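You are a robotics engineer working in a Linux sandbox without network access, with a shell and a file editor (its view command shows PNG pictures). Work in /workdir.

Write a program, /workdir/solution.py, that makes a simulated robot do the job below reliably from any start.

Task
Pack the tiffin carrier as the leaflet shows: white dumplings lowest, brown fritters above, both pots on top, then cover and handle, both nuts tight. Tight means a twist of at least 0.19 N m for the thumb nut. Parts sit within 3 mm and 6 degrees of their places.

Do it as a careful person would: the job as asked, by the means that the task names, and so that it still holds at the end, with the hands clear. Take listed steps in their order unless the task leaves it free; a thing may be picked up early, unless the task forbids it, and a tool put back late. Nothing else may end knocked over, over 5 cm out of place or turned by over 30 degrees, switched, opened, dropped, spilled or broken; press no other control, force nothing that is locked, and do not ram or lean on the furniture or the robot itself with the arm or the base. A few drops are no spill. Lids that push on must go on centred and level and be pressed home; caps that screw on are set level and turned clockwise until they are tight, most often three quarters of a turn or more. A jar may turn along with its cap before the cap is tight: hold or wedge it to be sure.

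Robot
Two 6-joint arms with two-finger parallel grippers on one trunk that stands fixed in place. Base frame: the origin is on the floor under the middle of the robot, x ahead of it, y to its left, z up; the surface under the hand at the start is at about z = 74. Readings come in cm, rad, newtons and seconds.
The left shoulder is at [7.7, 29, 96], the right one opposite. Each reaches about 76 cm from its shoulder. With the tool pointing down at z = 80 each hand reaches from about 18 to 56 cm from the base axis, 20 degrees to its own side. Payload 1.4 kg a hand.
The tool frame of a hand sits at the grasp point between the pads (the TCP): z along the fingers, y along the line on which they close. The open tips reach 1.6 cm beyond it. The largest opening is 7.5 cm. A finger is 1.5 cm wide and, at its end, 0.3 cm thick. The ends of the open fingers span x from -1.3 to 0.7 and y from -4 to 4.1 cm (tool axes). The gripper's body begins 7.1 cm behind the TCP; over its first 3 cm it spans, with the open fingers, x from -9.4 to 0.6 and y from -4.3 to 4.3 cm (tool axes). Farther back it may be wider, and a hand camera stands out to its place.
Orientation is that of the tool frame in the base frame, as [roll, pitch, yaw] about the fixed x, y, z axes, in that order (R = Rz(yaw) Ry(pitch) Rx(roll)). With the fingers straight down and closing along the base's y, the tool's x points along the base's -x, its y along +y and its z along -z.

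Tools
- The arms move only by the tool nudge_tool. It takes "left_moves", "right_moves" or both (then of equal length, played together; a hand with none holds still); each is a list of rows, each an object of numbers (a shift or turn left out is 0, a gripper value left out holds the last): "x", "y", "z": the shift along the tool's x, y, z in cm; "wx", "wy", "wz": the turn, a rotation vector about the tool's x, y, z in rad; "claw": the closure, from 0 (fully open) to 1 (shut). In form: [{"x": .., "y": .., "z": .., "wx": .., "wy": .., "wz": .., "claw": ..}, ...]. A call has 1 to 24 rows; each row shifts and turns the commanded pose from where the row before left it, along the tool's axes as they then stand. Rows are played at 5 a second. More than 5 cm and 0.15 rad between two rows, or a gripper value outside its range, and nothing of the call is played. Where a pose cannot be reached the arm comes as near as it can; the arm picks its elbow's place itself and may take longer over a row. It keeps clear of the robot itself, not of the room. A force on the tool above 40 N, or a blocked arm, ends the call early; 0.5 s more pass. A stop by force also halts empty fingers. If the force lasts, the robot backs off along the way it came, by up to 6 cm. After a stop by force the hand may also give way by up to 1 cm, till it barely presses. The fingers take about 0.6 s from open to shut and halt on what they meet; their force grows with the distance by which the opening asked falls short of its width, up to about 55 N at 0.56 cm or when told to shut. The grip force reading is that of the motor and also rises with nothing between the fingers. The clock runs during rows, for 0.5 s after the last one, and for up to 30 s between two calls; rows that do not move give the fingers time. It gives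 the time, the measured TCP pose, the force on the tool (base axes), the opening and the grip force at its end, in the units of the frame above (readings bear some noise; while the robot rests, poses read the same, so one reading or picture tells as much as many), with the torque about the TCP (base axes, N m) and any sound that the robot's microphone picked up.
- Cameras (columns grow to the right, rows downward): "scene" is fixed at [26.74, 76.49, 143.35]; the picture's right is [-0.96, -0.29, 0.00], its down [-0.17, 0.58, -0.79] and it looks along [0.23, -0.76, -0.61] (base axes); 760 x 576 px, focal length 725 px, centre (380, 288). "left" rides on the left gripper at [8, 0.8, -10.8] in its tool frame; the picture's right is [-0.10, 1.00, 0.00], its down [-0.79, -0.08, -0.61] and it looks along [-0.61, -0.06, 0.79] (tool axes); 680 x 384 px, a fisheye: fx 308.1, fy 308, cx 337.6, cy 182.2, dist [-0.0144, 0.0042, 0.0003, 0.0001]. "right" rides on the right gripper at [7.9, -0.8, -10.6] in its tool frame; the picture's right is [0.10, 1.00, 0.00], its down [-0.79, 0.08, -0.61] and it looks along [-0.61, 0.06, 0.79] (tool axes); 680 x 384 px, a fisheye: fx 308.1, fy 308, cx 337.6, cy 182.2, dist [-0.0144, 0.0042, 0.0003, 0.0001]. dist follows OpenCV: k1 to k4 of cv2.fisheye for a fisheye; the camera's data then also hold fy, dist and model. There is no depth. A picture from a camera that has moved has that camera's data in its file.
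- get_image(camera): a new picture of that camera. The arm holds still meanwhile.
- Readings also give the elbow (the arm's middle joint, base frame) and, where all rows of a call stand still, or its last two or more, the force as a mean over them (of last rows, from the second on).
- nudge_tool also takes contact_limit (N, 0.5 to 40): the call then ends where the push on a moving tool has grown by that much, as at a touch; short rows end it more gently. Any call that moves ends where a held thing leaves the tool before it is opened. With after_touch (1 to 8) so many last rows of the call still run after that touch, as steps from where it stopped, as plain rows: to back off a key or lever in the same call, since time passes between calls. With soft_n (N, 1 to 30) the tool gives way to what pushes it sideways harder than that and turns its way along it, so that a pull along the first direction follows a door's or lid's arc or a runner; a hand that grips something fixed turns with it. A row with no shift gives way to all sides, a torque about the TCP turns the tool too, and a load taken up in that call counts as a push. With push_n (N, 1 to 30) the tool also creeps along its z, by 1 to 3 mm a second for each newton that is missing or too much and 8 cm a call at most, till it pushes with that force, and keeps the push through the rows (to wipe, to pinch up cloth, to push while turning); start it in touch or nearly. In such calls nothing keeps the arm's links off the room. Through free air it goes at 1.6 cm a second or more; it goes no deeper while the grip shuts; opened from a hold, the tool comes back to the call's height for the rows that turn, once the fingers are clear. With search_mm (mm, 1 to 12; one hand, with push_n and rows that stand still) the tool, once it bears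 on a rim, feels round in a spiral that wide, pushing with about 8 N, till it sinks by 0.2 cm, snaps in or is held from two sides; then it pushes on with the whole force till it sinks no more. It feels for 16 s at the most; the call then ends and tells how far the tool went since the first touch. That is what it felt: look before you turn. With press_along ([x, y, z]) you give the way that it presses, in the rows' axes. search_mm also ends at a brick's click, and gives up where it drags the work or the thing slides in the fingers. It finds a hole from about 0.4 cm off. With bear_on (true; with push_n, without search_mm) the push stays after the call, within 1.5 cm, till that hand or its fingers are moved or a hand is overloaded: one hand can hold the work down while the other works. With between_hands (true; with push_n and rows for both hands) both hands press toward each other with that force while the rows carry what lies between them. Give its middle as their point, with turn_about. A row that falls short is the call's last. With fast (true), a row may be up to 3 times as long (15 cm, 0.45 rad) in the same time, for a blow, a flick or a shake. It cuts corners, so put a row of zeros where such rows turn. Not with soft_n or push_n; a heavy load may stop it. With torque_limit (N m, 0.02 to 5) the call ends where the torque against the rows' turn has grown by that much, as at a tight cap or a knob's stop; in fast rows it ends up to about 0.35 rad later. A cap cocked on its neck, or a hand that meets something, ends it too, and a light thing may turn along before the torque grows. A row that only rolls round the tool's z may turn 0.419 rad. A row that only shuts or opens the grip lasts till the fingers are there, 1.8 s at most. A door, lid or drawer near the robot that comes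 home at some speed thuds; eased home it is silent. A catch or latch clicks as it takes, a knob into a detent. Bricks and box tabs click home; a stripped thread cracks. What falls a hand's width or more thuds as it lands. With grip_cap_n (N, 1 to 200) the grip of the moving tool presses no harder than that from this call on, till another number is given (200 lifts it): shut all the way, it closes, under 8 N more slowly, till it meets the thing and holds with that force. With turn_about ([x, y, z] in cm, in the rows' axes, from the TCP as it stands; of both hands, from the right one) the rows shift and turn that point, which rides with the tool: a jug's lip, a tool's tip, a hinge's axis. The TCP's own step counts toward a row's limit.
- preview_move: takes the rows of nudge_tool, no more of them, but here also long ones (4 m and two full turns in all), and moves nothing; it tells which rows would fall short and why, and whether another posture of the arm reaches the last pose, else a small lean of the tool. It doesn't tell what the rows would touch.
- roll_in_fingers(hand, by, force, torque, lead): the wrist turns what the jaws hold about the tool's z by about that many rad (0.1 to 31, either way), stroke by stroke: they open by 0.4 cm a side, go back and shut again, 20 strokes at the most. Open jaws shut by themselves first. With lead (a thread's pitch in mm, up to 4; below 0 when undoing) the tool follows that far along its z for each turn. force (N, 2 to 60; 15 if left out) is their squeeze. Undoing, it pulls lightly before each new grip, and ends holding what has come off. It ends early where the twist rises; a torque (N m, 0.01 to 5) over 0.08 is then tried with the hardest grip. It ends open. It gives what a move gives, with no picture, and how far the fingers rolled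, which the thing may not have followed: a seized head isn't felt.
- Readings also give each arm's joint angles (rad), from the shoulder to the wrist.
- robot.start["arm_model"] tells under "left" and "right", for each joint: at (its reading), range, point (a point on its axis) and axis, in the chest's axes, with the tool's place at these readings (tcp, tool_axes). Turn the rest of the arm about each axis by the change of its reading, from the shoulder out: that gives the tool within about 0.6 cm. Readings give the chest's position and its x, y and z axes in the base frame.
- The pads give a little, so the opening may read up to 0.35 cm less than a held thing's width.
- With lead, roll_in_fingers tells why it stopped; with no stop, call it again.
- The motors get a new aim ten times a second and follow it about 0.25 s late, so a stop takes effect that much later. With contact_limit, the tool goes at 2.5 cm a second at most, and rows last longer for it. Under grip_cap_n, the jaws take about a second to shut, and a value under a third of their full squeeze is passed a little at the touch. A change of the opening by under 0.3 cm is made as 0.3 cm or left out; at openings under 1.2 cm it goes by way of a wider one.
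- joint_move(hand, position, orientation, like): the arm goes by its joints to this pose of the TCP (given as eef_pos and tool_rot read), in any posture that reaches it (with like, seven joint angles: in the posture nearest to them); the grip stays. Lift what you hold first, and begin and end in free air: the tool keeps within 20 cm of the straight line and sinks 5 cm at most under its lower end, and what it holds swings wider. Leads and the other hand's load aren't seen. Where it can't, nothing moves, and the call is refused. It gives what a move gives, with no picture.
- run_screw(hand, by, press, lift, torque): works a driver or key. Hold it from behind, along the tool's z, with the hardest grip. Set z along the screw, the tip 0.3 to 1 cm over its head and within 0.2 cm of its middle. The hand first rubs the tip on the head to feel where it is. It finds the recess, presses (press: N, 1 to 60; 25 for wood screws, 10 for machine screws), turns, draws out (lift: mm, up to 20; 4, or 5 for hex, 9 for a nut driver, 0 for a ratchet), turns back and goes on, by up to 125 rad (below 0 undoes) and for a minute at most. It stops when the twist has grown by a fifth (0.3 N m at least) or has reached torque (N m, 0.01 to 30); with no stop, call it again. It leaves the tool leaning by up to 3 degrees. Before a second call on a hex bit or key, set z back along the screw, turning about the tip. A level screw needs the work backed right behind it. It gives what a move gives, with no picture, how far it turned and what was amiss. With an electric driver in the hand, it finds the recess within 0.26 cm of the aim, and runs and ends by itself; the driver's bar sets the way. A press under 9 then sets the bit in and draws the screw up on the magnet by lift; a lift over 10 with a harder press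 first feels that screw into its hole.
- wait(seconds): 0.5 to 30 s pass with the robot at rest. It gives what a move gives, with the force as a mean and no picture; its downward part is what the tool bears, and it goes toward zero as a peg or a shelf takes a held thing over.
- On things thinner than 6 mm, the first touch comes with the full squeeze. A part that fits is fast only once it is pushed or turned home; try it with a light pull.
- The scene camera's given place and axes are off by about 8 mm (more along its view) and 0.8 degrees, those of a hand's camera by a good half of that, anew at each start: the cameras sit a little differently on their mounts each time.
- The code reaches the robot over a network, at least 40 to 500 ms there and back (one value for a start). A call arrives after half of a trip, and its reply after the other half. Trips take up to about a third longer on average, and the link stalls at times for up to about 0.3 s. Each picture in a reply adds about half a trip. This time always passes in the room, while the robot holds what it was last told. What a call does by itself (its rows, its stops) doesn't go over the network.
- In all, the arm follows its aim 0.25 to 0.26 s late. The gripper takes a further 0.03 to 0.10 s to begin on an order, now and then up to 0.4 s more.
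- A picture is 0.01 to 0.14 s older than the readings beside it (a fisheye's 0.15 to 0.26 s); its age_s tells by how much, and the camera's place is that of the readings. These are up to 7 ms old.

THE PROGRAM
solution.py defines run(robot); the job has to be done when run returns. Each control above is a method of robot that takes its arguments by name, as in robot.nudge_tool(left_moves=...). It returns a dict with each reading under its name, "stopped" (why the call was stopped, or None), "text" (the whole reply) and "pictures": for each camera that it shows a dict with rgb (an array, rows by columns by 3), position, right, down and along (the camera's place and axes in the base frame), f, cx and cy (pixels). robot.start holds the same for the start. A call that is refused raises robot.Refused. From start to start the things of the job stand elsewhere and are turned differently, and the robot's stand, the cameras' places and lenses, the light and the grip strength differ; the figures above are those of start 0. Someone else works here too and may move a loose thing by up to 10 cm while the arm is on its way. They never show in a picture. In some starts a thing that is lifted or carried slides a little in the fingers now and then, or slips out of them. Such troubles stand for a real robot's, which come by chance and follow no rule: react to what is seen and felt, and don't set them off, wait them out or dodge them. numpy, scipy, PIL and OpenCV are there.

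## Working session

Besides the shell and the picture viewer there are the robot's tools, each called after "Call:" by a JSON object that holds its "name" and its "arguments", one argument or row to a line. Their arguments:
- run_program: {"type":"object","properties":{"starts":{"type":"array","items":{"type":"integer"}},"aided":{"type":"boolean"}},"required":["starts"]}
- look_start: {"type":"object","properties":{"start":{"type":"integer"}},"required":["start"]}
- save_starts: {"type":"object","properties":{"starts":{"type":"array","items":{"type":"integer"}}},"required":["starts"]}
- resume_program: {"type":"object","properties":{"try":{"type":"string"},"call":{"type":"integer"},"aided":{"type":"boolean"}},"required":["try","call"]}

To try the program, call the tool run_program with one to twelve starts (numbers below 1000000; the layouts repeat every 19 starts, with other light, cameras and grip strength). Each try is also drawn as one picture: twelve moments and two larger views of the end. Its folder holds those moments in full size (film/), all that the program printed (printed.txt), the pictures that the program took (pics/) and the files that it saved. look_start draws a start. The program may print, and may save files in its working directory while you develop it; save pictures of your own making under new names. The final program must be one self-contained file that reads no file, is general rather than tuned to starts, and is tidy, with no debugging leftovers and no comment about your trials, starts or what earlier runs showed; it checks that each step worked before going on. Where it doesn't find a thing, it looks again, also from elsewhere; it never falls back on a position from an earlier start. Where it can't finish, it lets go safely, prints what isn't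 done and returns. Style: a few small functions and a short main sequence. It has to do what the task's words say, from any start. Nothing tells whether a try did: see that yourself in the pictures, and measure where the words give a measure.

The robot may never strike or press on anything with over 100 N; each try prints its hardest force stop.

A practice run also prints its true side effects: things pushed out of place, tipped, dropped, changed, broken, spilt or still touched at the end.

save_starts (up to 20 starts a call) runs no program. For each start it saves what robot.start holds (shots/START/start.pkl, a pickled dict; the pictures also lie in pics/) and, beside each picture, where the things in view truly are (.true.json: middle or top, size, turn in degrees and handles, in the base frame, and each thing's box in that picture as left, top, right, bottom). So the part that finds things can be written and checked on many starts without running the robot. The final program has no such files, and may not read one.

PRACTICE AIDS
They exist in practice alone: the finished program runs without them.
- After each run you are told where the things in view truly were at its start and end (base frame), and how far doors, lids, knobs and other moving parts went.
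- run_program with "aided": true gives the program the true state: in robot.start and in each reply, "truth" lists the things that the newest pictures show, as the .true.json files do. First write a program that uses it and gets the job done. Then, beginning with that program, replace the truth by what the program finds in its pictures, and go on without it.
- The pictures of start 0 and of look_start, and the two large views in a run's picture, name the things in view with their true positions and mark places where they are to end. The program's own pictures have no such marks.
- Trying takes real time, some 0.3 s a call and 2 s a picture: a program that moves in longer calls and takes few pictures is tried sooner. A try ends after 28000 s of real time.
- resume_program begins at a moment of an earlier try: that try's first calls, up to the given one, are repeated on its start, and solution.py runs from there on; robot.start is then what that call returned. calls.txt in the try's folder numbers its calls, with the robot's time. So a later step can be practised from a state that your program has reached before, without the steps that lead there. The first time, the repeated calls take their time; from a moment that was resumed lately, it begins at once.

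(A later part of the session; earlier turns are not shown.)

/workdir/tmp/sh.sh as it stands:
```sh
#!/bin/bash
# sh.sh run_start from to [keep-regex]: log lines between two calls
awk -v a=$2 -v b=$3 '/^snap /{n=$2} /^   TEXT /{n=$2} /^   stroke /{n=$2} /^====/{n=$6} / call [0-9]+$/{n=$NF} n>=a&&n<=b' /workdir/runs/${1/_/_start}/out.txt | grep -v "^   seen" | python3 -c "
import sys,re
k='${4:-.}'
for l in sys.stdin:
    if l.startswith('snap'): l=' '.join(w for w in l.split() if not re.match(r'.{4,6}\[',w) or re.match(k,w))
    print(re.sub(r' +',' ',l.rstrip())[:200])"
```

```bash
cd /workdir; cat src/i_nuts.py src/m_main.py
```

```text
# ---------------------------------------------------------------- the nuts

TWIST = 0.3     # N m asked of the wrist for a tight nut, with a margin for the joints' friction
JAWS = 3.7      # the opening between two strokes
PITCH = 0.1
RUN = 0.6       # how far a nut runs down its rod


def sweep(scene, arm, hand, nut, limit=1.0):
    """The widest range of headings through which hand(heading) can be turned round a nut."""
    points = scene.obstacles(nut)
    high = points[points[:, 2] > scene.carrier.T[2, 3] + LUG + 0.15]
    radial, runs = arm.heading(hand(0)[:3, 3]), [[]]
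    for heading in radial + np.arange(-64, 65, 4):
        T = hand(heading)
        if strain(arm, T) < limit and min(hand_room(arm, T, points) - 0.5, hand_room(arm, T, high, JAWS)) > 0.8:
            runs[-1].append(heading)
        else:
            runs.append([])
    run = max(runs, key=len) or [radial]
    return run[0], run[-1]


def stays(arm):
    """Whether the gripped nut stays down under a light pull."""
    grip = arm.T
    arm.line(grip, lag=arm.push(-3), pace=0.5)
    rise = arm.T[2, 3] - grip[2, 3]
    print('   pull',round(rise,2),arm.T[:3,3]-grip[:3,3],np.degrees(arm.lag).round(1))  #D
    if rise < 0.5:
        arm.line(grip, pace=0.8)
    return rise < 0.5


def start_nut(scene, nut, x):
    """Slides a held nut onto the tip of the rod at x, and gives it a first twist."""
    arm, carrier = nut.holder, scene.carrier

    def hand(height, heading, aside=0):
        grip = inv(nut.local)
        return pose(apply(carrier.T, [x, 0, TIPS + height]) + aside, yawed(heading - bearing(grip[:3, 2]))) @ grip

    def offset():
        print('   nut at',(nut.T[:3, 3] - apply(carrier.T, [x, 0, TIPS])).round(2),'lag',np.degrees(arm.lag).round(1))  #D
        return nut.T[:3, 3] - apply(carrier.T, [x, 0, TIPS])

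    def sight():
        """Measures nut and rod in one picture; returns the line of sight, along which this is least exact."""
        view = check_hold(arm, nut)
        if not sight_stack(scene, view, 0.25, 0.6) | sight_rods(scene, view, [(0.08, 0.1)]):
            raise Trouble("the carrier is not where it was expected")
        return unit(nut.T[:3, 3] - view.T[:3, 3])

    def dab(aside, radius=0):
        """Presses the nut down lightly; returns the height over the rod's tip at which it stays."""
        arm.line(hand(0.6, high, aside))
        arm.settle(hand(0.4, high, aside), 0.06, 6, 0.1)
        lag = arm.lag + arm.push(0.5)
        arm.line(hand(-0.6, high, aside), lag=lag, pace=0.2)
        if radius and offset()[2] > -0.3:
            wiggle(arm, hand(-0.5, high, aside), nut.T[:3, 3], radius, lag)
        return offset()[2]

    low, high = sweep(scene, arm, lambda heading: hand(-0.6, heading), nut)
    if high - low < 12:
        raise Trouble("the nut has turned in the fingers")
    travel(scene, arm, hand(2.5, high))
    for attempt in range(3):
        arm.line(hand(1.4, high))
        arm.settle(hand(1, high), 0.2, 2, 0.3)
        ray = sight()
        height = dab(0.45 * unit(np.cross(UP, ray))) - 0.05     # a touch beside the hole tells the rest
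        print('   ray',ray,low,high)  #D
        carrier.put(moved(carrier.T, height * (ray * ray[2] + 0.1 * UP) / (ray[2] ** 2 + 0.1)))
        if any(dab(0.15 * k * toward(bearing(ray)), 0.2) < -0.3 for k in sorted(range(-3, 4), key=abs)):
            twist_once(arm, nut.T[:3, 3], high - low, 2)
            if stays(arm):
                nut.gap, nut.start = RUN, None
                return let_go(nut, carrier)
            arm.line(*[hand(1.4, heading) for heading in np.linspace(low, high, 9)])
    raise Trouble("the nut does not go onto its rod")


def place_nut(scene, x):
    """Puts a nut on the rod at x, unless one is seen there."""
    def place_costs(arm, part):
        """Only grips count in which the camera sees the rod, and the hand can be turned round it."""
        cost = hand_costs(scene, arm, part, tip, NUT.grips, JAWS, (0, 2))
        for k, grip in enumerate(NUT.grips[0]):
            lean = np.degrees(np.arctan2(-grip[2, 0], -grip[2, 2]))
            low, high = sweep(scene, arm, lambda a: pose(tip[:3, 3], yawed(a)) @ grip, part) if 30 < lean < 70 else (0, 0)
            cost[:, k] += 30 / (high - low - 24) if high - low > 24 else np.inf
        return cost

    check_nuts(scene)
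    if not nut_at(scene, x):
        tip = scene.carrier.T @ pose([x, 0, TIPS - 0.6])
        start_nut(scene, bring(scene, nearest_loose(scene, NUT), place_costs), x)
        check_nuts(scene)


def nut_at(scene, x):
    return next((nut for nut in scene.on(scene.carrier, NUT) if nut.local[0, 3] * x > 0), None)


def twist_once(arm, axis, degrees, push=0.5):
    """Turns the gripped nut clockwise. Returns the degrees turned, and whether it took the full twist."""
    grip, tight = arm.T, False
    axis[:2] -= grip[:2, 1] * (grip[:3, 1] @ (axis + UP - grip[:3, 3]))
    try:
        arm.line(*[round_about(axis, -a) @ grip for a in np.linspace(0, degrees, 9)[1:]], lag=arm.push(push), torque_limit=TWIST)
    except Trouble as stop:
        if "torque" not in str(stop):
            raise
        tight = True
    planes = np.array([grip[:3, 1], arm.T[:3, 1]])
    turned = wrap(bearing(grip[:3, 2]) - bearing(arm.T[:3, 2]))
    r=arm.reply; print('   stroke',arm.robot.n,axis,round(turned,1),tight,'F',r[arm.side+'_wrist_force'],'M',r[arm.side+'_ft_torque'],'g',r[arm.side+'_finger_force'],arm.width,np.degrees(arm.lag).round(1))  #D
    if turned > 30:     # the axis lies in the fingers' middle plane, both before and after
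        axis[:2] += 0.7 * np.linalg.solve(planes[:, :2], (planes * ([grip[:3, 3], arm.T[:3, 3]] - axis - UP)).sum(1))
    return turned, tight


def turn_nut(scene, nut, most):
    """Turns a nut stroke by stroke till it is tight, by some degrees at most. Returns those turned, and whether it is."""
    carrier = scene.carrier
    axis = np.r_[nut.T[:2, 3], carrier.T[2, 3] + LUG]

    def hand(heading, lean):
        return pose(axis, yawed(heading)) @ pose([0.2, 0, 0]) @ round_grip(0.7, lean)

    options = [(arm, lean, *sweep(scene, arm, lambda heading: hand(heading, lean), nut, 0.7))
               for arm in scene.arms for lean in range(40, 73, 8)]
    arm, lean, low, high = max(options, key=lambda option: option[3] - option[2])
    print('   strokes',arm.side,lean,low,high)  #D
    if high - low < 20:
        raise Trouble("the nut is out of reach")
    travel(scene, arm, moved(hand(high, lean), 3 * UP))
    arm.open(JAWS)
    T, share = search(nut_outline, nut.T, [arm.look()], leeway(0.3, (3, 3, 0.1)))
    print('   nut seen',T[:3,3]-axis,round(tilt(T),1),round(share,2))  #D
    if share > 0.45:
        axis[:2] = T[:2, 3]
    lower(arm, hand(high, lean))
    total, stops = 0, 0
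    while total < most and stops < 2:
        if total:
            arm.line(*[hand(heading, lean) for heading in np.linspace(bearing(arm.T[:3, 2]), high, 9)[1:]])
            arm.settle(hand(high, lean), 0.25, 2, 0.1)
        arm.shut(NUT.force)
        if not gripped(arm, NUT):
            raise Trouble("the fingers missed the nut")
        turned, tight = twist_once(arm, axis, high - low)
        arm.open(JAWS)
        total, stops = total + max(turned, 1), (stops + 1 if turned < 25 else 1) * tight
        nut.gap -= turned * PITCH / 360
    arm.line(moved(arm.T, 3.5 * UP))
    carrier.put(moved(carrier.T, np.r_[axis[:2] - nut.T[:2, 3], 0] / 2))
    return total, stops > 0


def check_nuts(scene):
    """Finds how far the nuts have come down their rods, and forgets those that are not there."""
    view, carrier = face_carrier(scene, LUG), scene.carrier
    if not (sight_stack(scene, view, 0.4, 2) or sight_stack(scene, view, 1.5, 6)):
        raise Trouble("the carrier is not where it was expected")
    for nut in scene.on(carrier, NUT):
        place = carrier.T @ pose([np.sign(nut.local[0, 3]) * ROD, 0, LUG + 0.3])
        T, share = search(nut_outline, place, [view], leeway((0.08, 0.08, 0.35), (3, 3, 0.1)))
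        print('   nut on',nut.local[0,3],twist(inv(place)@T)*[1,1,1,57,57,57]+[0,0,.3,0,0,0],round(share,2))  #D
        if share < 0.4:
            scene.things.remove(nut)
            raise Trouble("a nut is not on its rod")
        nut.start = nut.start or T[2, 3] - carrier.T[2, 3]
        seen = RUN + T[2, 3] - carrier.T[2, 3] - nut.start
        nut.put(moved(place, (seen - 0.3) * UP), carrier)
        nut.gap = max(nut.gap, seen - 0.25)


def fasten(scene):
    """Runs the nuts down in turn, each a little past the other, so the handle stays level, till neither turns any more."""
    firm = 0
    for x in (ROD, -ROD) * 8:
        place_nut(scene, next((end for end in (x, -x) if not nut_at(scene, end)), x))
        nut, other = nut_at(scene, x), nut_at(scene, -x)
        if not (nut and other):
            continue
        if firm >= 3 and max(nut.local[2, 3], other.local[2, 3]) < LUG + 0.25:
            return
        way = 0.15 if firm else max(nut.gap - min(other.gap - 0.08, 0.2), 0.01)
        total, tight = turn_nut(scene, nut, 360 * way / PITCH)
        slipped = not tight and nut.gap < -0.2      # the fingers' grip bears more than a tight nut's twist
        firm = firm + 1 if slipped or tight and total < 50 else int(tight)
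        print('  visit',x,round(total),tight,firm,round(nut.gap,2))  #D
    raise Trouble("the nuts do not get tight")


# ---------------------------------------------------------------- the job

STEPS = [("finding the parts", survey),
         ("the lowest tier", stack, FOUR, 0.8), ("the dumplings", fill, DUMPLING),
         ("the middle tier", stack, FOUR, 5.35), ("the fritters", fill, FRITTER),
         ("the top tier", stack, TWO, 9.9), ("the pots", fill, POT),
         ("the cover", stack, COVER, 14.5), ("the handle", stack, HANDLE, 15.25),
         ("the first nut", place_nut, ROD), ("the second nut", place_nut, -ROD), ("tightening the nuts", fasten)]


def free_hands(scene):
    """Sets down what the hands hold, and lifts them clear."""
    for arm in sorted(scene.arms, key=lambda arm: bool(scene.held(arm))):
        arm.rest()
        part = scene.held(arm)
        if part and gripped(arm, part.kind) and depth_on_rods(scene, part) < 0.8:
            with suppress(Trouble):
                arm.line(moved(arm.T, np.clip(96 - arm.T[2, 3], 0, 2) * UP))
            put_away(scene, part)
            continue
        if part:
            part.put(part.T)
        arm.bear(0)
        arm.open(min(arm.width + 1.2, 7.5))
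        with suppress(Trouble):
            arm.line(moved(arm.T, np.clip(99 - arm.T[2, 3], 0, 4.5) * UP))


def recover(scene, attempt):
    """Frees the hands and looks for everything anew, each time from somewhat different places."""
    free_hands(scene)
    scene.aside = (0, 0, 4, -4)[attempt % 4] if scene.carrier else (0, 5, -5)[attempt % 3]
    if scene.carrier:
        views = tour(scene, OVERVIEW)
        find_carrier(scene, views)
        take_stock(scene, views)


def persist(scene, name, action, *details):
    """Tries a step until it has worked; tells whether it has."""
    for attempt in range(8):
        try:
            if attempt:
                recover(scene, attempt)
            action(scene, *details)
            return True
        except scene.troubles as trouble:
            print(f"Trouble with {name}: {trouble}.")
    return False


def withdraw(scene):
    free_hands(scene)
    for arm in scene.arms:
        park(scene, arm)


def run(robot):
    scene, steps = Scene(robot), list(STEPS)
    while steps and persist(scene, *steps[0]):
        checkpoint(scene, len(STEPS) - len(steps) + 1)  #D
        steps.pop(0)
    persist(scene, "taking the hands away", withdraw)
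    print("Not done: " + ", ".join(step[0] for step in steps) + "." if steps else "The carrier is packed.")
```

```bash
cd /workdir; cat src/g_act.py
```

```text
# ---------------------------------------------------------------- getting about

def travel(scene, arm, T):
    """Takes the hand, and what it holds, to T by a way that keeps clear."""
    load, other = scene.held(arm), scene.other(arm)
    if not scene.held(other) and (other.T[1, 3] - T[1, 3]) * np.sign(other.chain.base[1]) < 18 \
            and norm(other.T[:3, 3] - parking(other)[:3, 3]) > 5:
        park(scene, other)
    limbs = [other.chain.limbs(other.q) + 3.5 * way for way in np.r_[np.eye(3), -np.eye(3)]]
    obstacles = np.concatenate([scene.obstacles(load), apply(other.T, HAND)] + limbs)
    tree = cKDTree(obstacles)
    corners = np.array([[0, 0, 0], [0, 0, -18], [9, 0, -10], [0, 10, 3], [0, -10, 3], [-10, 0, 3]])

    def room(hand):
        near = obstacles[tree.query_ball_point(apply(hand, [0, 0, -8]), 20)]
        cloud = apply(hand @ load.local, load.kind.cloud[::2]) if load else hand[None, :3, 3]
        return min(hand_room(arm, hand, near, arm.width), clearance(scene, hand, arm.width),
                   tree.query(cloud, distance_upper_bound=6)[0].min(), cloud[:, 2].min() - TABLE)

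    def apart(A, B):
        return norm(apply(A, corners) - apply(B, corners)).max()

    def spare(angles, worst):
        """The least room beyond what is needed; near the ends less is needed."""
        least = 9
        for a, b in zip([arm.q] + angles, angles):
            for q in np.linspace(a, b, 3 + int(apart(arm.chain.hand(a), arm.chain.hand(b)) / 1.2))[1:]:
                hand = arm.chain.hand(q + arm.chain.sag(q))
                least = min(least, room(hand) - min([4] + [r - 0.4 + 0.25 * apart(hand, end) for end, r in ends]))
                if least < worst:
                    return least
        return least

    def lifted(hand, rise, back):
        return moved(hand, rise * UP - back * toward(arm.heading(hand[:3, 3])))

    ends, goal, way = [(end, room(end)) for end in (arm.T, T)], arm.motors(T), (-99, [])
    for rise, back in ((0, 0), (4, 0), (4, 5), (8, 0), (8, 6), (13, 4), (13, 12), (4, 14), (18, 8), (18, 16), (24, 14)):
        first, last = lifted(arm.T, rise, back), lifted(T, rise, back)
        for stops in ([first], [last], [first, last], [first, lifted(T, rise / 3, back / 3)],
                      [lifted(arm.T, rise / 3, back / 3), last]) if rise else ([],):
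            angles = [arm.chain.motors(stop) for stop in stops] + [goal] if way[0] < 0 else [None]
            if all(q is not None for q in angles):
                way = max(way, (spare(angles, way[0]), stops), key=lambda w: w[0])
    if way[0] < 0: print('   travel spare',round(way[0],1),len(way[1]),arm.side,arm.T[:3,3],T[:3,3])  #D
    for stop in way[1] + [T]:
        arm.go(stop, 3 if load or way[0] < 0 else 4.5)
    arm.anchor()


def parking(arm):
    return arm.at([24, 1.45 * arm.chain.base[1], 100], 15)


def park(scene, arm):
    travel(scene, arm, parking(arm))


def lower(arm, T, within=0.1):
    """Comes down onto T from straight above."""
    arm.line(moved(T, 1.2 * UP))
    arm.settle(moved(T, 1.2 * UP), 0.15, 2, 0.4)
    arm.line(moved(T, 0.45 * UP), lag=arm.lag)
    arm.settle(moved(T, 0.35 * UP), within, 4, 0.2)
    arm.line(T, lag=arm.lag)
    arm.settle(T, 1.5 * within, 3, 0.1)


def round_about(p, degrees):
    return pose(p, yawed(degrees)) @ pose(-p)


def wiggle(arm, T, about, radius, lag):
    """Circles round T in a widening and closing spiral, and turns a little about a point."""
    arm.line(*[moved(round_about(about, 5 * radius * np.sin(4 * np.pi * s)) @ T, radius * np.sin(np.pi * s) * toward(1000 * s))
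               for s in np.linspace(0, 1, 23)[1:]], lag=lag)


# ---------------------------------------------------------------- looking

# Where a hand stands to look about: x, y toward its own side, z, lean, turn toward its own side, roll.
OVERVIEW = [(27, 8, 100, 0, 0, 0), (27, 32, 100, 0, 0, 0), (42, 32, 100, 12, 0, 0), (50, 44, 101, 22, 0, 0),
            (54, 26, 101, 28, 0, 0), (42, 8, 100, 15, 0, 0)]
LEAFLET_VIEWS = [(50, 10, 98, 30, -10, 0), (52, 0, 98, 45, 0, 0), (55, 5, 98, 60, 25, 0), (50, 5, 98, 40, -30, 0),
                 (50, 10, 99, 30, 0, 90), (55, 0, 99, 55, 0, 60), (55, 0, 99, 55, 0, -60), (50, 10, 99, 30, 0, -90)]


def tour(scene, stations):
    """Pictures from both hands at some stations."""
    views, aside = [], scene.aside
    for arm, side in ((scene.right, -1), (scene.left, 1)):
        park(scene, scene.other(arm))
        arm.open(7.5)
        for k, (x, y, z, lean, turn, roll) in enumerate(stations):
            T = arm.at([x, side * y - 5 + aside, z], lean, side * turn + 2 * aside, roll)
            if arm.chain.motors(moved(T, -2 * toward(arm.heading(T[:3, 3])))) is not None:
                arm.go(T) if k else travel(scene, arm, T)
                views.append(arm.look())
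    return views


def survey(scene):
    """Calibrates both hands' cameras on the leaflet, and finds everything."""
    for arm in scene.arms:
        arm.chain.errors, arm.chain.level = np.zeros(15), np.eye(4)
    scene.things, views = [], tour(scene, OVERVIEW + LEAFLET_VIEWS)
    marks = Landmarks()
    marks.learn(views)
    marks.adjust(views, [50, 30, 20, 10, 5, 3, 2, 1, 1, 0.7, 0.7, 0.7])
    for arm in scene.arms:
        arm.chain.white = marks.paper(arm.chain)
    merit, carrier = max(sightings(views, CARRIER, 5, TABLE), key=lambda found: found[0], default=(0, None))
    if merit < 0.85:
        raise Trouble("the carrier was not found")
    level = pose([*carrier.T[:2, 3], TABLE], yawed(wrap(bearing(carrier.T[:3, 0]) + 90, 180) - 90))
    T = carrier.T @ pose(R=yawed(180 * (level[:3, 0] @ carrier.T[:3, 0] < 0)))
    for arm in scene.arms:
        arm.chain.level = level @ inv(T)
    for view in views:
        view.update()
    carrier.put(level)
    points = apply(scene.left.chain.level, marks.points)
    scene.leaflet = points[cKDTree(points).query(points, 5)[0][:, -1] < 2][::3]
    scene.carrier, scene.things, scene.floor = carrier, [carrier], floor_map(views)
    take_stock(scene, views)


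def gaze(scene, part, unlike=None):
    """A close picture of a thing from the handiest place, or from one unlike another view's."""
    point, obstacles, options = part.middle, scene.obstacles(part), []
    far = obstacles[norm(obstacles - point) > 6] - point
    for arm in scene.arms:
        for heading in arm.heading(point) + np.arange(-60, 61, 15):
            for rise, lean, away in ((65, 3, 19), (55, 13, 19), (45, 23, 19), (35, 33, 19), (45, 32, 22), (35, 42, 25)):
                sight, R = aim(heading, 90 - rise)[:, 2], aim(heading, lean)
                hand = pose(point - (away + part.kind.radius) * sight - R @ arm.chain.camera[:3, 3], R)
                cost = strain(arm, hand) + abs(lean - 13) / 40 + away / 10 + norm(arm.T[:3, 3] - hand[:3, 3]) / 100
                cost += 3 * ((far @ sight < 0) & (norm(np.cross(far, sight)) < 2.5)).any()
                cost += 2 * (unlike is not None and sight @ unit(point - unlike.T[:3, 3]) > 0.85)
                options.append((cost if hand_room(arm, hand, obstacles, 7.5) > 2.5 else np.inf, arm, hand))
    cost, arm, hand = min(options, key=lambda option: option[0])
    if np.isinf(cost):
        raise Trouble(f"the {part.kind.name} cannot be looked at")
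    travel(scene, arm, hand)
    arm.open(7.5)
    return arm.look()


def examine(scene, part, least=0.5):
    """Finds from close by how a loose thing lies."""
    first = gaze(scene, part)
    guess = pose(part.middle - part.kind.height / 2 * UP, yawed(bearing(part.T[:3, 0])))
    T, share = size_up(part.kind, guess, [first, gaze(scene, part, first)])
    print('   examine',part.kind.name,T[:3,3],round(tilt(T)),round(bearing(T[:3,2])),round(share,2))  #D
    if share < least:
        raise Trouble(f"the {part.kind.name} is not where it was")
    part.put(T)


TIER_SPREAD = leeway((0.3, 0.3, 0.2), (0.7, 0.7, 0.5))


def refit(thing, views, spread, least=0.45):
    T, share = search(thing.kind.outline, thing.T, views, spread)
    print('   refit',thing.kind.name,T[:3,3],'by',twist(inv(thing.T)@T)*[1,1,1,57,57,57],round(share,2))  #D
    if share < least:
        raise Trouble(f"the {thing.kind.name} is not where it was expected")
    thing.put(T, thing.holder)


def bare_rods(scene, eye, others):
    """Those stretches of the rods' edges that neither the stack nor some other parts hide."""
    o = rods_outline(eye)
    for part in scene.stack()[1:] + others:
        kind = part.kind
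        lug = 1.3, kind.under - 0.1, kind.under + 0.5
        for x, cylinder in (0, (kind.radius + 0.15, 0, kind.height)), (ROD, lug), (-ROD, lug):
            frame = inv(part.T @ pose([x, 0, 0])) @ scene.carrier.T
            o = o[in_sight(apply(frame, o[:, :3]), apply(frame, eye), *cylinder)]
    return o


def sight_rods(scene, view, spreads, *others):
    """Measures where the rods are, with ever wider spreads in cm and degrees; tells whether they were seen."""
    carrier = scene.carrier
    for k, (shift, turn) in enumerate(spreads):
        T, share = search(lambda eye: bare_rods(scene, eye, list(others)), carrier.T, [view],
                          leeway((shift, shift, 0.01), (0.05, 0.05, turn)), 0.8, 8 + int(30 * shift))
        print('   rods by',twist(inv(carrier.T)@T)*[1,1,1,57,57,57],round(share,2),len(trace(lambda eye: bare_rods(scene, eye, list(others)),T,view,2)[0]),round(bearing(T[:3,0]),1))  #D
        if share > 0.55:
            carrier.put(T)
            return True
    return False


def sight_stack(scene, view, shift, turn):
    """Measures where the carrier stands by its rods and its topmost part; tells whether they were seen."""
    carrier, top = scene.carrier, scene.stack()[-1]
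    T, share = search(lambda eye: np.r_[bare_rods(scene, eye, []), placed(inv(carrier.T) @ top.T, top.kind.outline, eye)],
                      carrier.T, [view], leeway((shift, shift, 0.15), (0.05, 0.05, turn)), 0.7, 8 + int(30 * shift))
    print('   stack by',twist(inv(carrier.T)@T)*[1,1,1,57,57,57],round(share,2),round(bearing(T[:3,0]),1))  #D
    if share > 0.45:
        carrier.put(pose([*T[:2, 3], np.clip(T[2, 3], TABLE - 0.3, TABLE + 0.3)], yawed(bearing(T[:3, 0]))))
    return share > 0.45


def face_carrier(scene, height):
    """A picture from in front of the carrier, looking down on a height over its foot."""
    arm, heading = scene.right, wrap(bearing(scene.carrier.T[:3, 1]), 180)
    travel(scene, arm, pose(scene.carrier.T[:3, 3] + max(height + 8, 19.5) * UP - 5.5 * toward(heading), aim(heading, 30)))
    return arm.look()


# ---------------------------------------------------------------- taking and leaving

def gripped(arm, kind):
    return max(kind.width - 0.7, 0.08) < arm.width < kind.width + 0.45 and arm.squeeze > 0.8


def slips(part, size):
    """The ways in which a held part may have slid and turned between the pads."""
    hand = inv(part.local)
    x, y, z = hand[:3, :3].T
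    axle = (BAR, toward(0)) if part.kind is HANDLE else (0 * UP, UP)
    return np.c_[leeway(0.08, 0.4 if part.kind is HANDLE else 1.2), np.r_[size * x, 0, 0, 0], np.r_[size * z, 0, 0, 0],
                 hinge(apply(hand, [0, 0, 0.8]), y, 12 * size), hinge(*axle, 12 * size * part.kind.lugged)]


def check_hold(arm, part):
    """Finds how a part sits in the hand, and returns the picture. A ball only has to be there."""
    kind, view = part.kind, arm.look()
    if not gripped(arm, kind):
        raise Trouble(f"the {kind.name} is not in the hand")
    if kind.soft:
        return view
    if kind is HANDLE:      # the pads set its bar square
        part.local = pose(R=yawed(-wrap(bearing(part.local[:3, 0]), 180))) @ part.local

    def near(guess, size, tries):
        found = search(kind.outline, guess, [view], slips(part, size), 0.8, tries)
        return by_lugs(kind.outline, found[0], [view], 16) if kind.radius == 7 else found

    T, share = near(part.T, 0.4 if kind.lugged else 0.2, 24)
    for pivot in (0, 10, -10, 20, -20, 30, -30, 40, -40, 0):
        if share < (0.65 if pivot else 0.8):
            other = near(arm.T @ pose(R=rot([0, np.radians(pivot), 0])) @ part.local if pivot else T, 0.4, 8 if pivot else 24)
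            T, share = other if other[1] > share + 0.05 + abs(pivot) / 300 else (T, share)
    print('   hold',kind.name,arm.width,T[:3,3],round(tilt(T),1),'by',twist(inv(part.T)@T)*[1,1,1,57,57,57],round(share,2))  #D
    if share < 0.4:
        raise Trouble(f"the {kind.name} sits oddly in the hand")
    part.put(T, arm)
    return view


def above_ground(scene, hand, opening):
    return moved(hand, max(0.2 - clearance(scene, hand, opening), 0) * UP)


def confirm(scene, part, view):
    """Fits a thing that is about to be taken to a picture; tells whether it was near where it was expected."""
    before = part.middle
    if isinstance(part.holder, Thing):
        refit(part.holder, [view], TIER_SPREAD, 0.35)
    elif part.holder:
        refit(part, [view], leeway(0.5, (4, 4, 3)), 0.4)
    else:
        try:
            refit(part, [view], leeway((0.3, 0.3, 0.15), 0.1 if part.kind.soft else 1.5), 0.5)
        except Trouble:
            examine(scene, part)
            return False
        if part.kind.soft and norm(part.middle - before) < 0.8:     # one picture tells little of a ball's distance
            ray = unit(part.middle - view.T[:3, 3])
            part.put(moved(part.T, ray * (ray @ (before - part.middle))))
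    return bool(part.holder) or norm(part.middle - before) < 1.2


def pick(scene, arm, part, grip):
    """Takes a thing from where it lies or from the other hand; tells whether it lay as expected."""
    kind, giver, opening = part.kind, part.holder, gape(part)
    travel(scene, arm, hover(part.T @ grip))
    arm.open(opening)
    if not confirm(scene, part, arm.look()):
        return False
    lower(arm, above_ground(scene, part.T @ grip, opening))
    arm.cradle(kind.width - 0.15) if kind.soft else arm.shut(kind.force)
    if not gripped(arm, kind):
        raise Trouble(f"the fingers missed the {kind.name}")
    T = part.T
    part.put(moved(T, -arm.T[:3, 1] * (arm.T[:3, 1] @ (T @ grip - arm.T)[:3, 3])), arm)
    arm.bear(kind.mass, part.local[:3, 3])
    if isinstance(giver, Arm):
        giver.bear(0)
        giver.open(2.4)
        giver.line(moved(giver.T @ pose([0, 0, -3]), 3.5 * UP))
    else:
        arm.line(moved(arm.T, max(4, depth_on_rods(scene, part) + 1.5) * UP))
    check_hold(arm, part)
    return True


def depth_on_rods(scene, part):
    """How far a part's lugs are below the rods' tips, if it is between the rods."""
    x, y, z = apply(inv(scene.carrier.T), part.T[:3, 3])
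    return TIPS - z - part.kind.under if part.kind.lugged and np.hypot(x, y) < 3 else 0


def let_go(part, holder=None):
    arm = part.holder
    part.put(part.T, holder)
    arm.bear(0)
    arm.open(max(part.kind.width + 0.8, 1.4))
    arm.line(moved(arm.T, 4.5 * UP))


def holding(scene, part, T, rises=(0, 4)):
    """The cheapest way to hold a part at T in its present grip: the cost, and the turn about its axis."""
    turns = TURNS[::36 if part.kind.lugged else 1]
    cost = hand_costs(scene, part.holder, part, T, turns @ inv(part.local), part.kind.width + 0.7, rises)
    return cost.min(), turns[cost.argmin()]


def set_down(scene, part, places):
    """Leaves a held part at the best of some places."""
    arm = part.holder
    cost, turn, T = min(((*holding(scene, part, T), T) for T in places), key=lambda o: o[0], default=(np.inf, 0, 0))
    if np.isinf(cost):
        raise Trouble(f"there is no place to leave the {part.kind.name}")
    travel(scene, arm, moved(T @ turn @ inv(part.local), 3.5 * UP))
    check_hold(arm, part)
    lower(arm, above_ground(scene, moved(T @ turn @ inv(part.local), 0.05 * UP), part.kind.width + 0.8), 0.25)
    let_go(part)


def put_away(scene, part):
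    """Leaves a held part upright if its grip allows that, else just as it hangs in the hand."""
    try:
        set_down(scene, part, sum(resting(scene, part), []))
    except Trouble:
        arm, foot = part.holder, np.r_[part.middle[:2], part.cloud[:, 2].min()]
        hands = np.array([pose(spot) @ turn @ moved(arm.T, -foot) for spot in free_spots(scene, part) for turn in TURNS[::3]])
        hands = np.array([above_ground(scene, hand, arm.width + 0.8) for hand in hands]).reshape(-1, 4, 4)
        cost = strain(arm, hands) + 9 * (hand_room(arm, hands, scene.obstacles(part)) < 0.5)
        if np.isinf(cost.min(initial=np.inf)):
            raise
        travel(scene, arm, moved(hands[cost.argmin()], 3.5 * UP))
        lower(arm, hands[cost.argmin()], 0.25)
        let_go(part)


def resting(scene, part):
    """Poses in which a part may be left: upright, and a nut also on its side or upside down."""
    spots, others = [pose(spot) for spot in free_spots(scene, part)], cKDTree(scene.obstacles(part))
    upright = [spot @ turn for spot in spots for turn in TURNS[:36 if part.kind.lugged else 1:6]]
    yield [T for T in upright if others.query(apply(T, part.kind.cloud))[0].min() > 1]
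    if part.kind is NUT:
        on_side = pose(1.29 * UP, rot([0, np.pi / 2, 0])) @ pose(-1.03 * UP)
        yield [spot @ turn @ on_side for spot in spots[:3] for turn in TURNS[::6]]
        yield [spot @ pose(1.6 * UP, rot([0, np.pi, 0])) for spot in spots[:5]]


def shift(scene, part, gets, puts, limit):
    """Leaves a thing where it can be taken better, if that costs less than a limit. A nut may need several such moves."""
    kind = part.kind
    for places in resting(scene, part):
        options = []
        for T in places:
            there = {arm: reach_costs(scene, arm, T @ kind.grips, gape(part)) for arm in scene.arms}
            later = min((there[arm] + puts[arm]).min() for arm in scene.arms)
            options += [(alike(kind, there[arm]) + later, arm, T) for arm in scene.arms]
        for cost, arm, T in sorted(options, key=lambda option: (gets[option[1]] + option[0]).min())[:12]:
            cost = cost + gets[arm]
            if cost.min() < limit:
                cost += alike(kind, hand_costs(scene, arm, part, T, kind.grips, gape(part)))
            if cost.min() < limit:
                print('   shift',arm.side,round(cost.min(),1),best(cost),T[:3,3],round(tilt(T)),round(bearing(T[:3,2])))  #D
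                if pick(scene, arm, part, kind.grips[best(cost)]):
                    set_down(scene, part, [T])
                return True
        puts = {arm: reduce(np.minimum, [o[0] for o in options if o[1] is arm], np.inf) for arm in scene.arms}
    return False


def nearest_loose(scene, kind):
    """The handiest loose thing of a kind. If none is known, doubtful sightings get a closer look."""
    for doubt in [t for t in scene.doubts if t.kind is kind][:3]:
        if not scene.on(None, kind) and scene.is_new(doubt):
            scene.doubts.remove(doubt)
            with suppress(Trouble):
                examine(scene, doubt, 0.58)
                scene.things += [doubt] * scene.is_new(doubt)
    if not scene.on(None, kind):
        raise Trouble(f"a {kind.name} was not found")
    return min(scene.on(None, kind), key=lambda t: norm(t.middle - scene.right.chain.base) - 99 * depth_on_rods(scene, t))


def bring(scene, part, place_costs):
    """Gets a thing into a hand, in a grip that suits its place."""
    kind = part.kind
    puts = {arm: alike(kind, place_costs(arm, part)) for arm in scene.arms}
    for _ in range(7):
        if kind is NUT:
            examine(scene, part)
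        gets = {arm: hand_costs(scene, arm, part, part.T, kind.grips, gape(part)) for arm in scene.arms}
        arm = min(scene.arms, key=lambda arm: (gets[arm] + puts[arm]).min())
        cost = gets[arm] + puts[arm]
        meet = meeting(scene, kind, gets[scene.left], puts[scene.right]) if kind in WELLS else [np.inf]
        print('  bring',kind.name,part.T[:3,3],arm.side,round(cost.min(),1),np.array(best(cost)),*[np.round([gets[a].min(),puts[a].min()],1) for a in scene.arms],'meet',round(meet[0],1))  #D
        if meet[0] < cost.min():
            if pick(scene, scene.left, part, meet[1]):
                travel(scene, scene.left, meet[3] @ inv(part.local))
                check_hold(scene.left, part)
                pick(scene, scene.right, part, meet[2])
                park(scene, scene.left)
                return part
        elif cost.min() > 4 and shift(scene, part, gets, puts, cost.min() - 1.5):
            continue
        elif np.isinf(cost.min()):
            raise Trouble(f"the {kind.name} is out of reach")
        elif pick(scene, arm, part, kind.grips[best(cost)]):
            return part
    raise Trouble(f"the {kind.name} could not be taken")
```

```bash
cd /workdir; cat src/d_arm.py; bash tmp/sh.sh 050_37 1000 1140 'nut' | head -70
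```

```text
# ---------------------------------------------------------------- moving an arm

class Trouble(Exception):
    """A step did not work; it may be tried again."""


def between(A, B, share):
    return A @ step(twist(inv(A) @ B) * share)


class Arm:
    """An arm that is moved by the true pose of its grasp point."""

    def __init__(self, robot, side):
        self.robot, self.side, self.chain = robot, side, Chain(robot.start, side)
        self.swing = self.chain.at[0]
        self.alarms = 0     # how many more reports of a lost thing may be false
        self.take(robot.start)
        self.aimed, self.balks = self.q, []     # its command, and places where it fell short

    def take(self, reply):
        angles = np.array(reply[self.side + "_joint angles"])[Chain.JOINTS]
        q = self.chain.ik(read_pose(reply, self.side), angles)
        self.q = angles if q is None else q
        self.swing = np.clip(self.swing, self.q[0] - Chain.PLAY, self.q[0] + Chain.PLAY)
        self.width, self.squeeze = reply[self.side + "_gripper_width"], reply[self.side + "_finger_force"]
        self.reply = reply  #D

    @property
    def bent(self):
        return np.r_[self.swing, (self.q + self.chain.sag(self.q))[1:]]

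    @property
    def T(self):
        return self.chain.hand(self.bent)

    @property
    def lag(self):
        """How far the motors trail their command, by friction or by what the hand touches."""
        return self.aimed + self.chain.droop(self.q) - self.q

    def heading(self, p):
        return bearing(p - self.chain.base)

    def at(self, p, lean, turn=0, roll=0):
        return pose(p, aim(self.heading(p) + turn, lean, roll))

    def motors(self, T, near=None):
        """The motor angles for a pose, which is drawn in if it lies just beyond the arm's reach."""
        for back in (0, 0.4, 0.8, 1.4, 2, 3, 4.5):
            q = self.chain.motors(moved(T, -back * toward(self.heading(T[:3, 3]))), near)
            if q is not None:
                return q
        raise Trouble(f"the {self.side} arm does not reach {T[:3, 3].round(1)}")

    def send(self, rows, **options):
        """Plays rows, and tells whether all were played: the robot may take a soft thing's yielding for its loss."""
        reply = self.robot.nudge_tool(**{self.side + "_moves": rows}, **options)
        self.take(reply)
        if reply["stopped"]:
            self.aimed = self.q
            if "left the tool" in reply["stopped"] and self.alarms and (self.squeeze > 0.8 or "claw" in rows[0]):
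                self.alarms -= 1
                return False
            raise Trouble(reply["stopped"])
        if "out of reach" in reply["text"]:
            self.aimed = self.q - self.chain.droop(self.q)
            self.balks.append(self.T[:3, 3])
            self.anchor()
            raise Trouble(f"the {self.side} arm fell short")
        return True

    def play(self, angles, pace, **options):
        """Commands motor angles one after the other, with straight rows between them."""
        command, rows = self.chain.fk(self.aimed), []
        for A, B in zip([self.aimed] + angles, angles):
            A, B = self.chain.fk(A), self.chain.fk(B)
            way = twist(inv(A) @ B)
            n = int(max(norm(way[:3]) / pace, norm(way[3:]) / 0.14)) + 1
            for k in range(1, n + 1):
                row = twist(inv(command) @ between(A, B, k / n))
                row = np.r_[row[:3].round(2), row[3:].round(4)]
                command = command @ step(row)
                rows.append(dict(zip(("x", "y", "z", "wx", "wy", "wz"), row.tolist())))
        self.aimed = angles[-1]
        for k in range(0, len(rows), 24):
            if not self.send(rows[k:k + 24], **options):
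                return self.play(angles[norm(np.array(angles) - self.q).argmin():], pace, **options)

    def go(self, T, pace=4.5):
        """Swings to a pose by the joints, eased in and out."""
        q = self.motors(T)
        fine = np.linspace(self.aimed, q - self.chain.droop(q), 13)
        poses = [self.chain.fk(q) for q in fine]
        steps = np.array([twist(inv(A) @ B) for A, B in zip(poses, poses[1:])])
        way = np.r_[0, np.cumsum(np.maximum(norm(steps[:, :3]) / pace, norm(steps[:, 3:]) / 0.135) + 1e-6)]
        shares = np.linspace(0, 1, int(1.35 * way[-1]) + 4)[1:]
        shares = way[-1] * (0.4 * shares + 0.3 * (1 - np.cos(np.pi * shares)))
        self.play(list(np.array([np.interp(shares, way, q) for q in fine.T]).T), 4.8)

    def anchor(self):
        """Gives the command once more as a whole pose, since rows only add to it and their errors pile up."""
        T = self.chain.fk(self.aimed)
        with suppress(self.robot.Refused):
            self.take(self.robot.joint_move(hand=self.side, position=T[:3, 3].tolist(),
                                            orientation=Rotation.from_matrix(T[:3, :3]).as_euler("xyz").tolist(),
                                            like=np.insert(self.aimed, 2, 0).tolist()))

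    def line(self, *stops, lag=0, pace=1.5, **options):
        """Moves through poses in straight lines, with the command ahead by a lag."""
        offset = self.q - self.bent + self.chain.sag(self.bent)
        angles = [self.motors(T, self.q) + offset for T in stops]
        self.play([q - self.chain.droop(q) + lag for q in angles], pace, **options)

    def settle(self, T, within=0.08, tries=5, play=0.15):
        """Works off what friction leaves between the hand and T; the height may be off by some play."""
        for _ in range(tries):
            goal = moved(T, UP * np.clip(self.T[2, 3] - T[2, 3], -play, play))
            miss = twist(inv(self.T) @ goal)
            if max(norm(miss[:3]), 8 * norm(miss[3:])) < within:
                break
            self.line(goal, lag=np.clip(self.lag, -0.025, 0.025))

    def bear(self, mass, centre=np.zeros(3)):
        """Takes up a load, or gives it off, where the hand is."""
        change, self.chain.mass, self.chain.centre = abs(mass - self.chain.mass), mass, centre
        if change > 0.03:
            self.play([self.q - self.chain.droop(self.q)], 0.8)

    def push(self, force):
        """The lag with which the hand presses straight down on its load."""
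        return self.chain.droop(self.q, force / 9.81)

    def open(self, width):
        self.send([{"claw": float(np.clip(1 - width / 7.5, 0, 1))}])

    def shut(self, force):
        self.alarms = 0
        self.send([{"claw": 1.0}], grip_cap_n=force)

    def cradle(self, width):
        """Closes on a soft thing to a set opening, so that its own spring holds it."""
        self.alarms = 4
        for opening in (width + 0.55, width):
            self.send([{"claw": 1 - opening / 7.5}], grip_cap_n=200)

    def rest(self):
        for _ in range(4):
            before = self.q
            self.take(self.robot.wait(seconds=0.5))
            if abs(self.q - before).max() < 0.002:
                break

    def look(self):
        self.rest()
        picture = self.robot.get_image(camera=self.side)["pictures"][self.side]
        return View(picture, self.chain, self.bent, self.width)
snap 1000 1638.2 check_hold r [ 40.2 -36.5 83.8] 1.5
 hold handle 1.5 [ 42.44 -36.18 78.65] 1.4 by [ 0.13 0.04 -0.18 1.54 0.79 -0.35] 0.8
 lookout 14 180 0 0 26 10
snap 1006 1649.3 check_hold r [ 40. -16.5 97.4] 1.5
 hold handle 1.5 [ 40.45 -14.31 92.42] 0.8 by [ 0.01 0.04 0.06 0.55 -0.66 0.46] 0.84
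 rods by [ 0.07 0.03 0. -0. 0. 0.08] 0.8 46 -99.5
snap 1012 1657.0 check_hold r [ 53. -10.6 97.1] 1.5
 hold handle 1.5 [53.52 -8.46 92.15] 0.5 by [-0.03 -0.04 0.04 -0.66 0.23 -0.15] 0.81
 rods by [0. 0. 0. 0. 0. 0.] 0.0 0 -99.5
 holes [[-8.38, 0.09, 0.34], [8.42, 0.09, 0.27]] lag [ 0.1 -0.2 -0.5 0.7 0. 0.4]
 holes [[-8.24, -0.1, -0.11], [8.56, -0.13, -0.06]] lag [ 0.1 0.1 0.2 -0.1 0. 0.4]
 holes [[-8.24, -0.1, -0.11], [8.56, -0.13, -0.06]] lag [ 0.1 0.1 0.2 -0.1 0. 0.4]
 holes [[-8.38, -0.12, -0.64], [8.42, -0.21, -0.58]] lag [ 0. 0. -0. 1.1 -0.2 0. ]
 holes [[-8.38, -0.12, -0.64], [8.42, -0.21, -0.58]] lag [ 0. 0. -0. 1.1 -0.2 0. ]
 holes [[-8.45, -0.14, -1.24], [8.35, -0.26, -1.12]] lag [-0.1 -0.3 0.4 0.7 -0.4 -0.2]
 holes [[-8.46, -0.02, -1.69], [8.34, -0.12, -1.61]] lag [-0.2 0.2 0.7 0.3 -0.6 -0.4]
snap 1032 1693.1 face_carrier r [48.2 -7.7 96.9] 2.2
 rods by [-0.1 0.02 -0. -0. 0. 0.02] 0.86 79 -99.4
 seated? handle [ 0. 0.02 0.12 -0.19 0.03 0.73] 0.82
 stack by [ 0.03 0.02 0.12 -0. -0.02 0.57] 0.81 -98.9
==== step 9 done, call 1033 t 1695.1 cpu 150 wall 1963
snap 1037 1699.0 face_carrier r [48.2 -7.7 97.8] 2.2
 stack by [-0.01 -0.07 -0.01 -0.01 0. 0.25] 0.76 -98.6
snap 1042 1708.7 gaze l [26.4 11.8 83. ] 7.5
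snap 1050 1725.9 gaze r [26.5 9.3 83.2] 7.5
 examine nut [28.35 10.84 74.82] 56 -171 0.72
 bring nut [28.35 10.84 74.82] right 2.1 [36 52] [0.7 4.7] [1. 0.8] meet inf
 TEXT 1052 right hand out of reach, approached as far as the arm can: row 14 (row 14: the arm would meet the robot's body; short by 0.2 cm and 0.105 rad)
 REFUSED 1053 joint_move it found no way there; nothing moved
 from place_nut/bring/pick/travel/go/play/send call 1053
Trouble with the first nut: the right arm fell short.
snap 1119 1838.6 face_carrier r [48.1 -7.5 97.5] 7.5
 stack by [ 0.03 0.09 0.18 -0. -0.02 0.22] 0.79 -98.8
snap 1124 1848.1 gaze l [26.4 11.9 83. ] 7.5
snap 1132 1865.0 gaze r [27.2 2.1 87.3] 7.5
 examine nut [28.31 10.8 74.63] 52 -171 0.76
 bring nut [28.31 10.8 74.63] right 5.4 [38 53] [0.7 4.7] [2.9 0.8] meet inf
 shift left 2.4 (np.int64(41), np.int64(50)) [40. 11. 75.2] 0 0
 TEXT 1138 left hand out of reach, approached as far as the arm can: row 1 (row 1: the arm would meet the robot's body; short by 0.7 cm and 0.0 rad)
 from place_nut/bring/shift/pick/travel/go/play/send call 1139
Trouble with the first nut: the left arm fell short.
```

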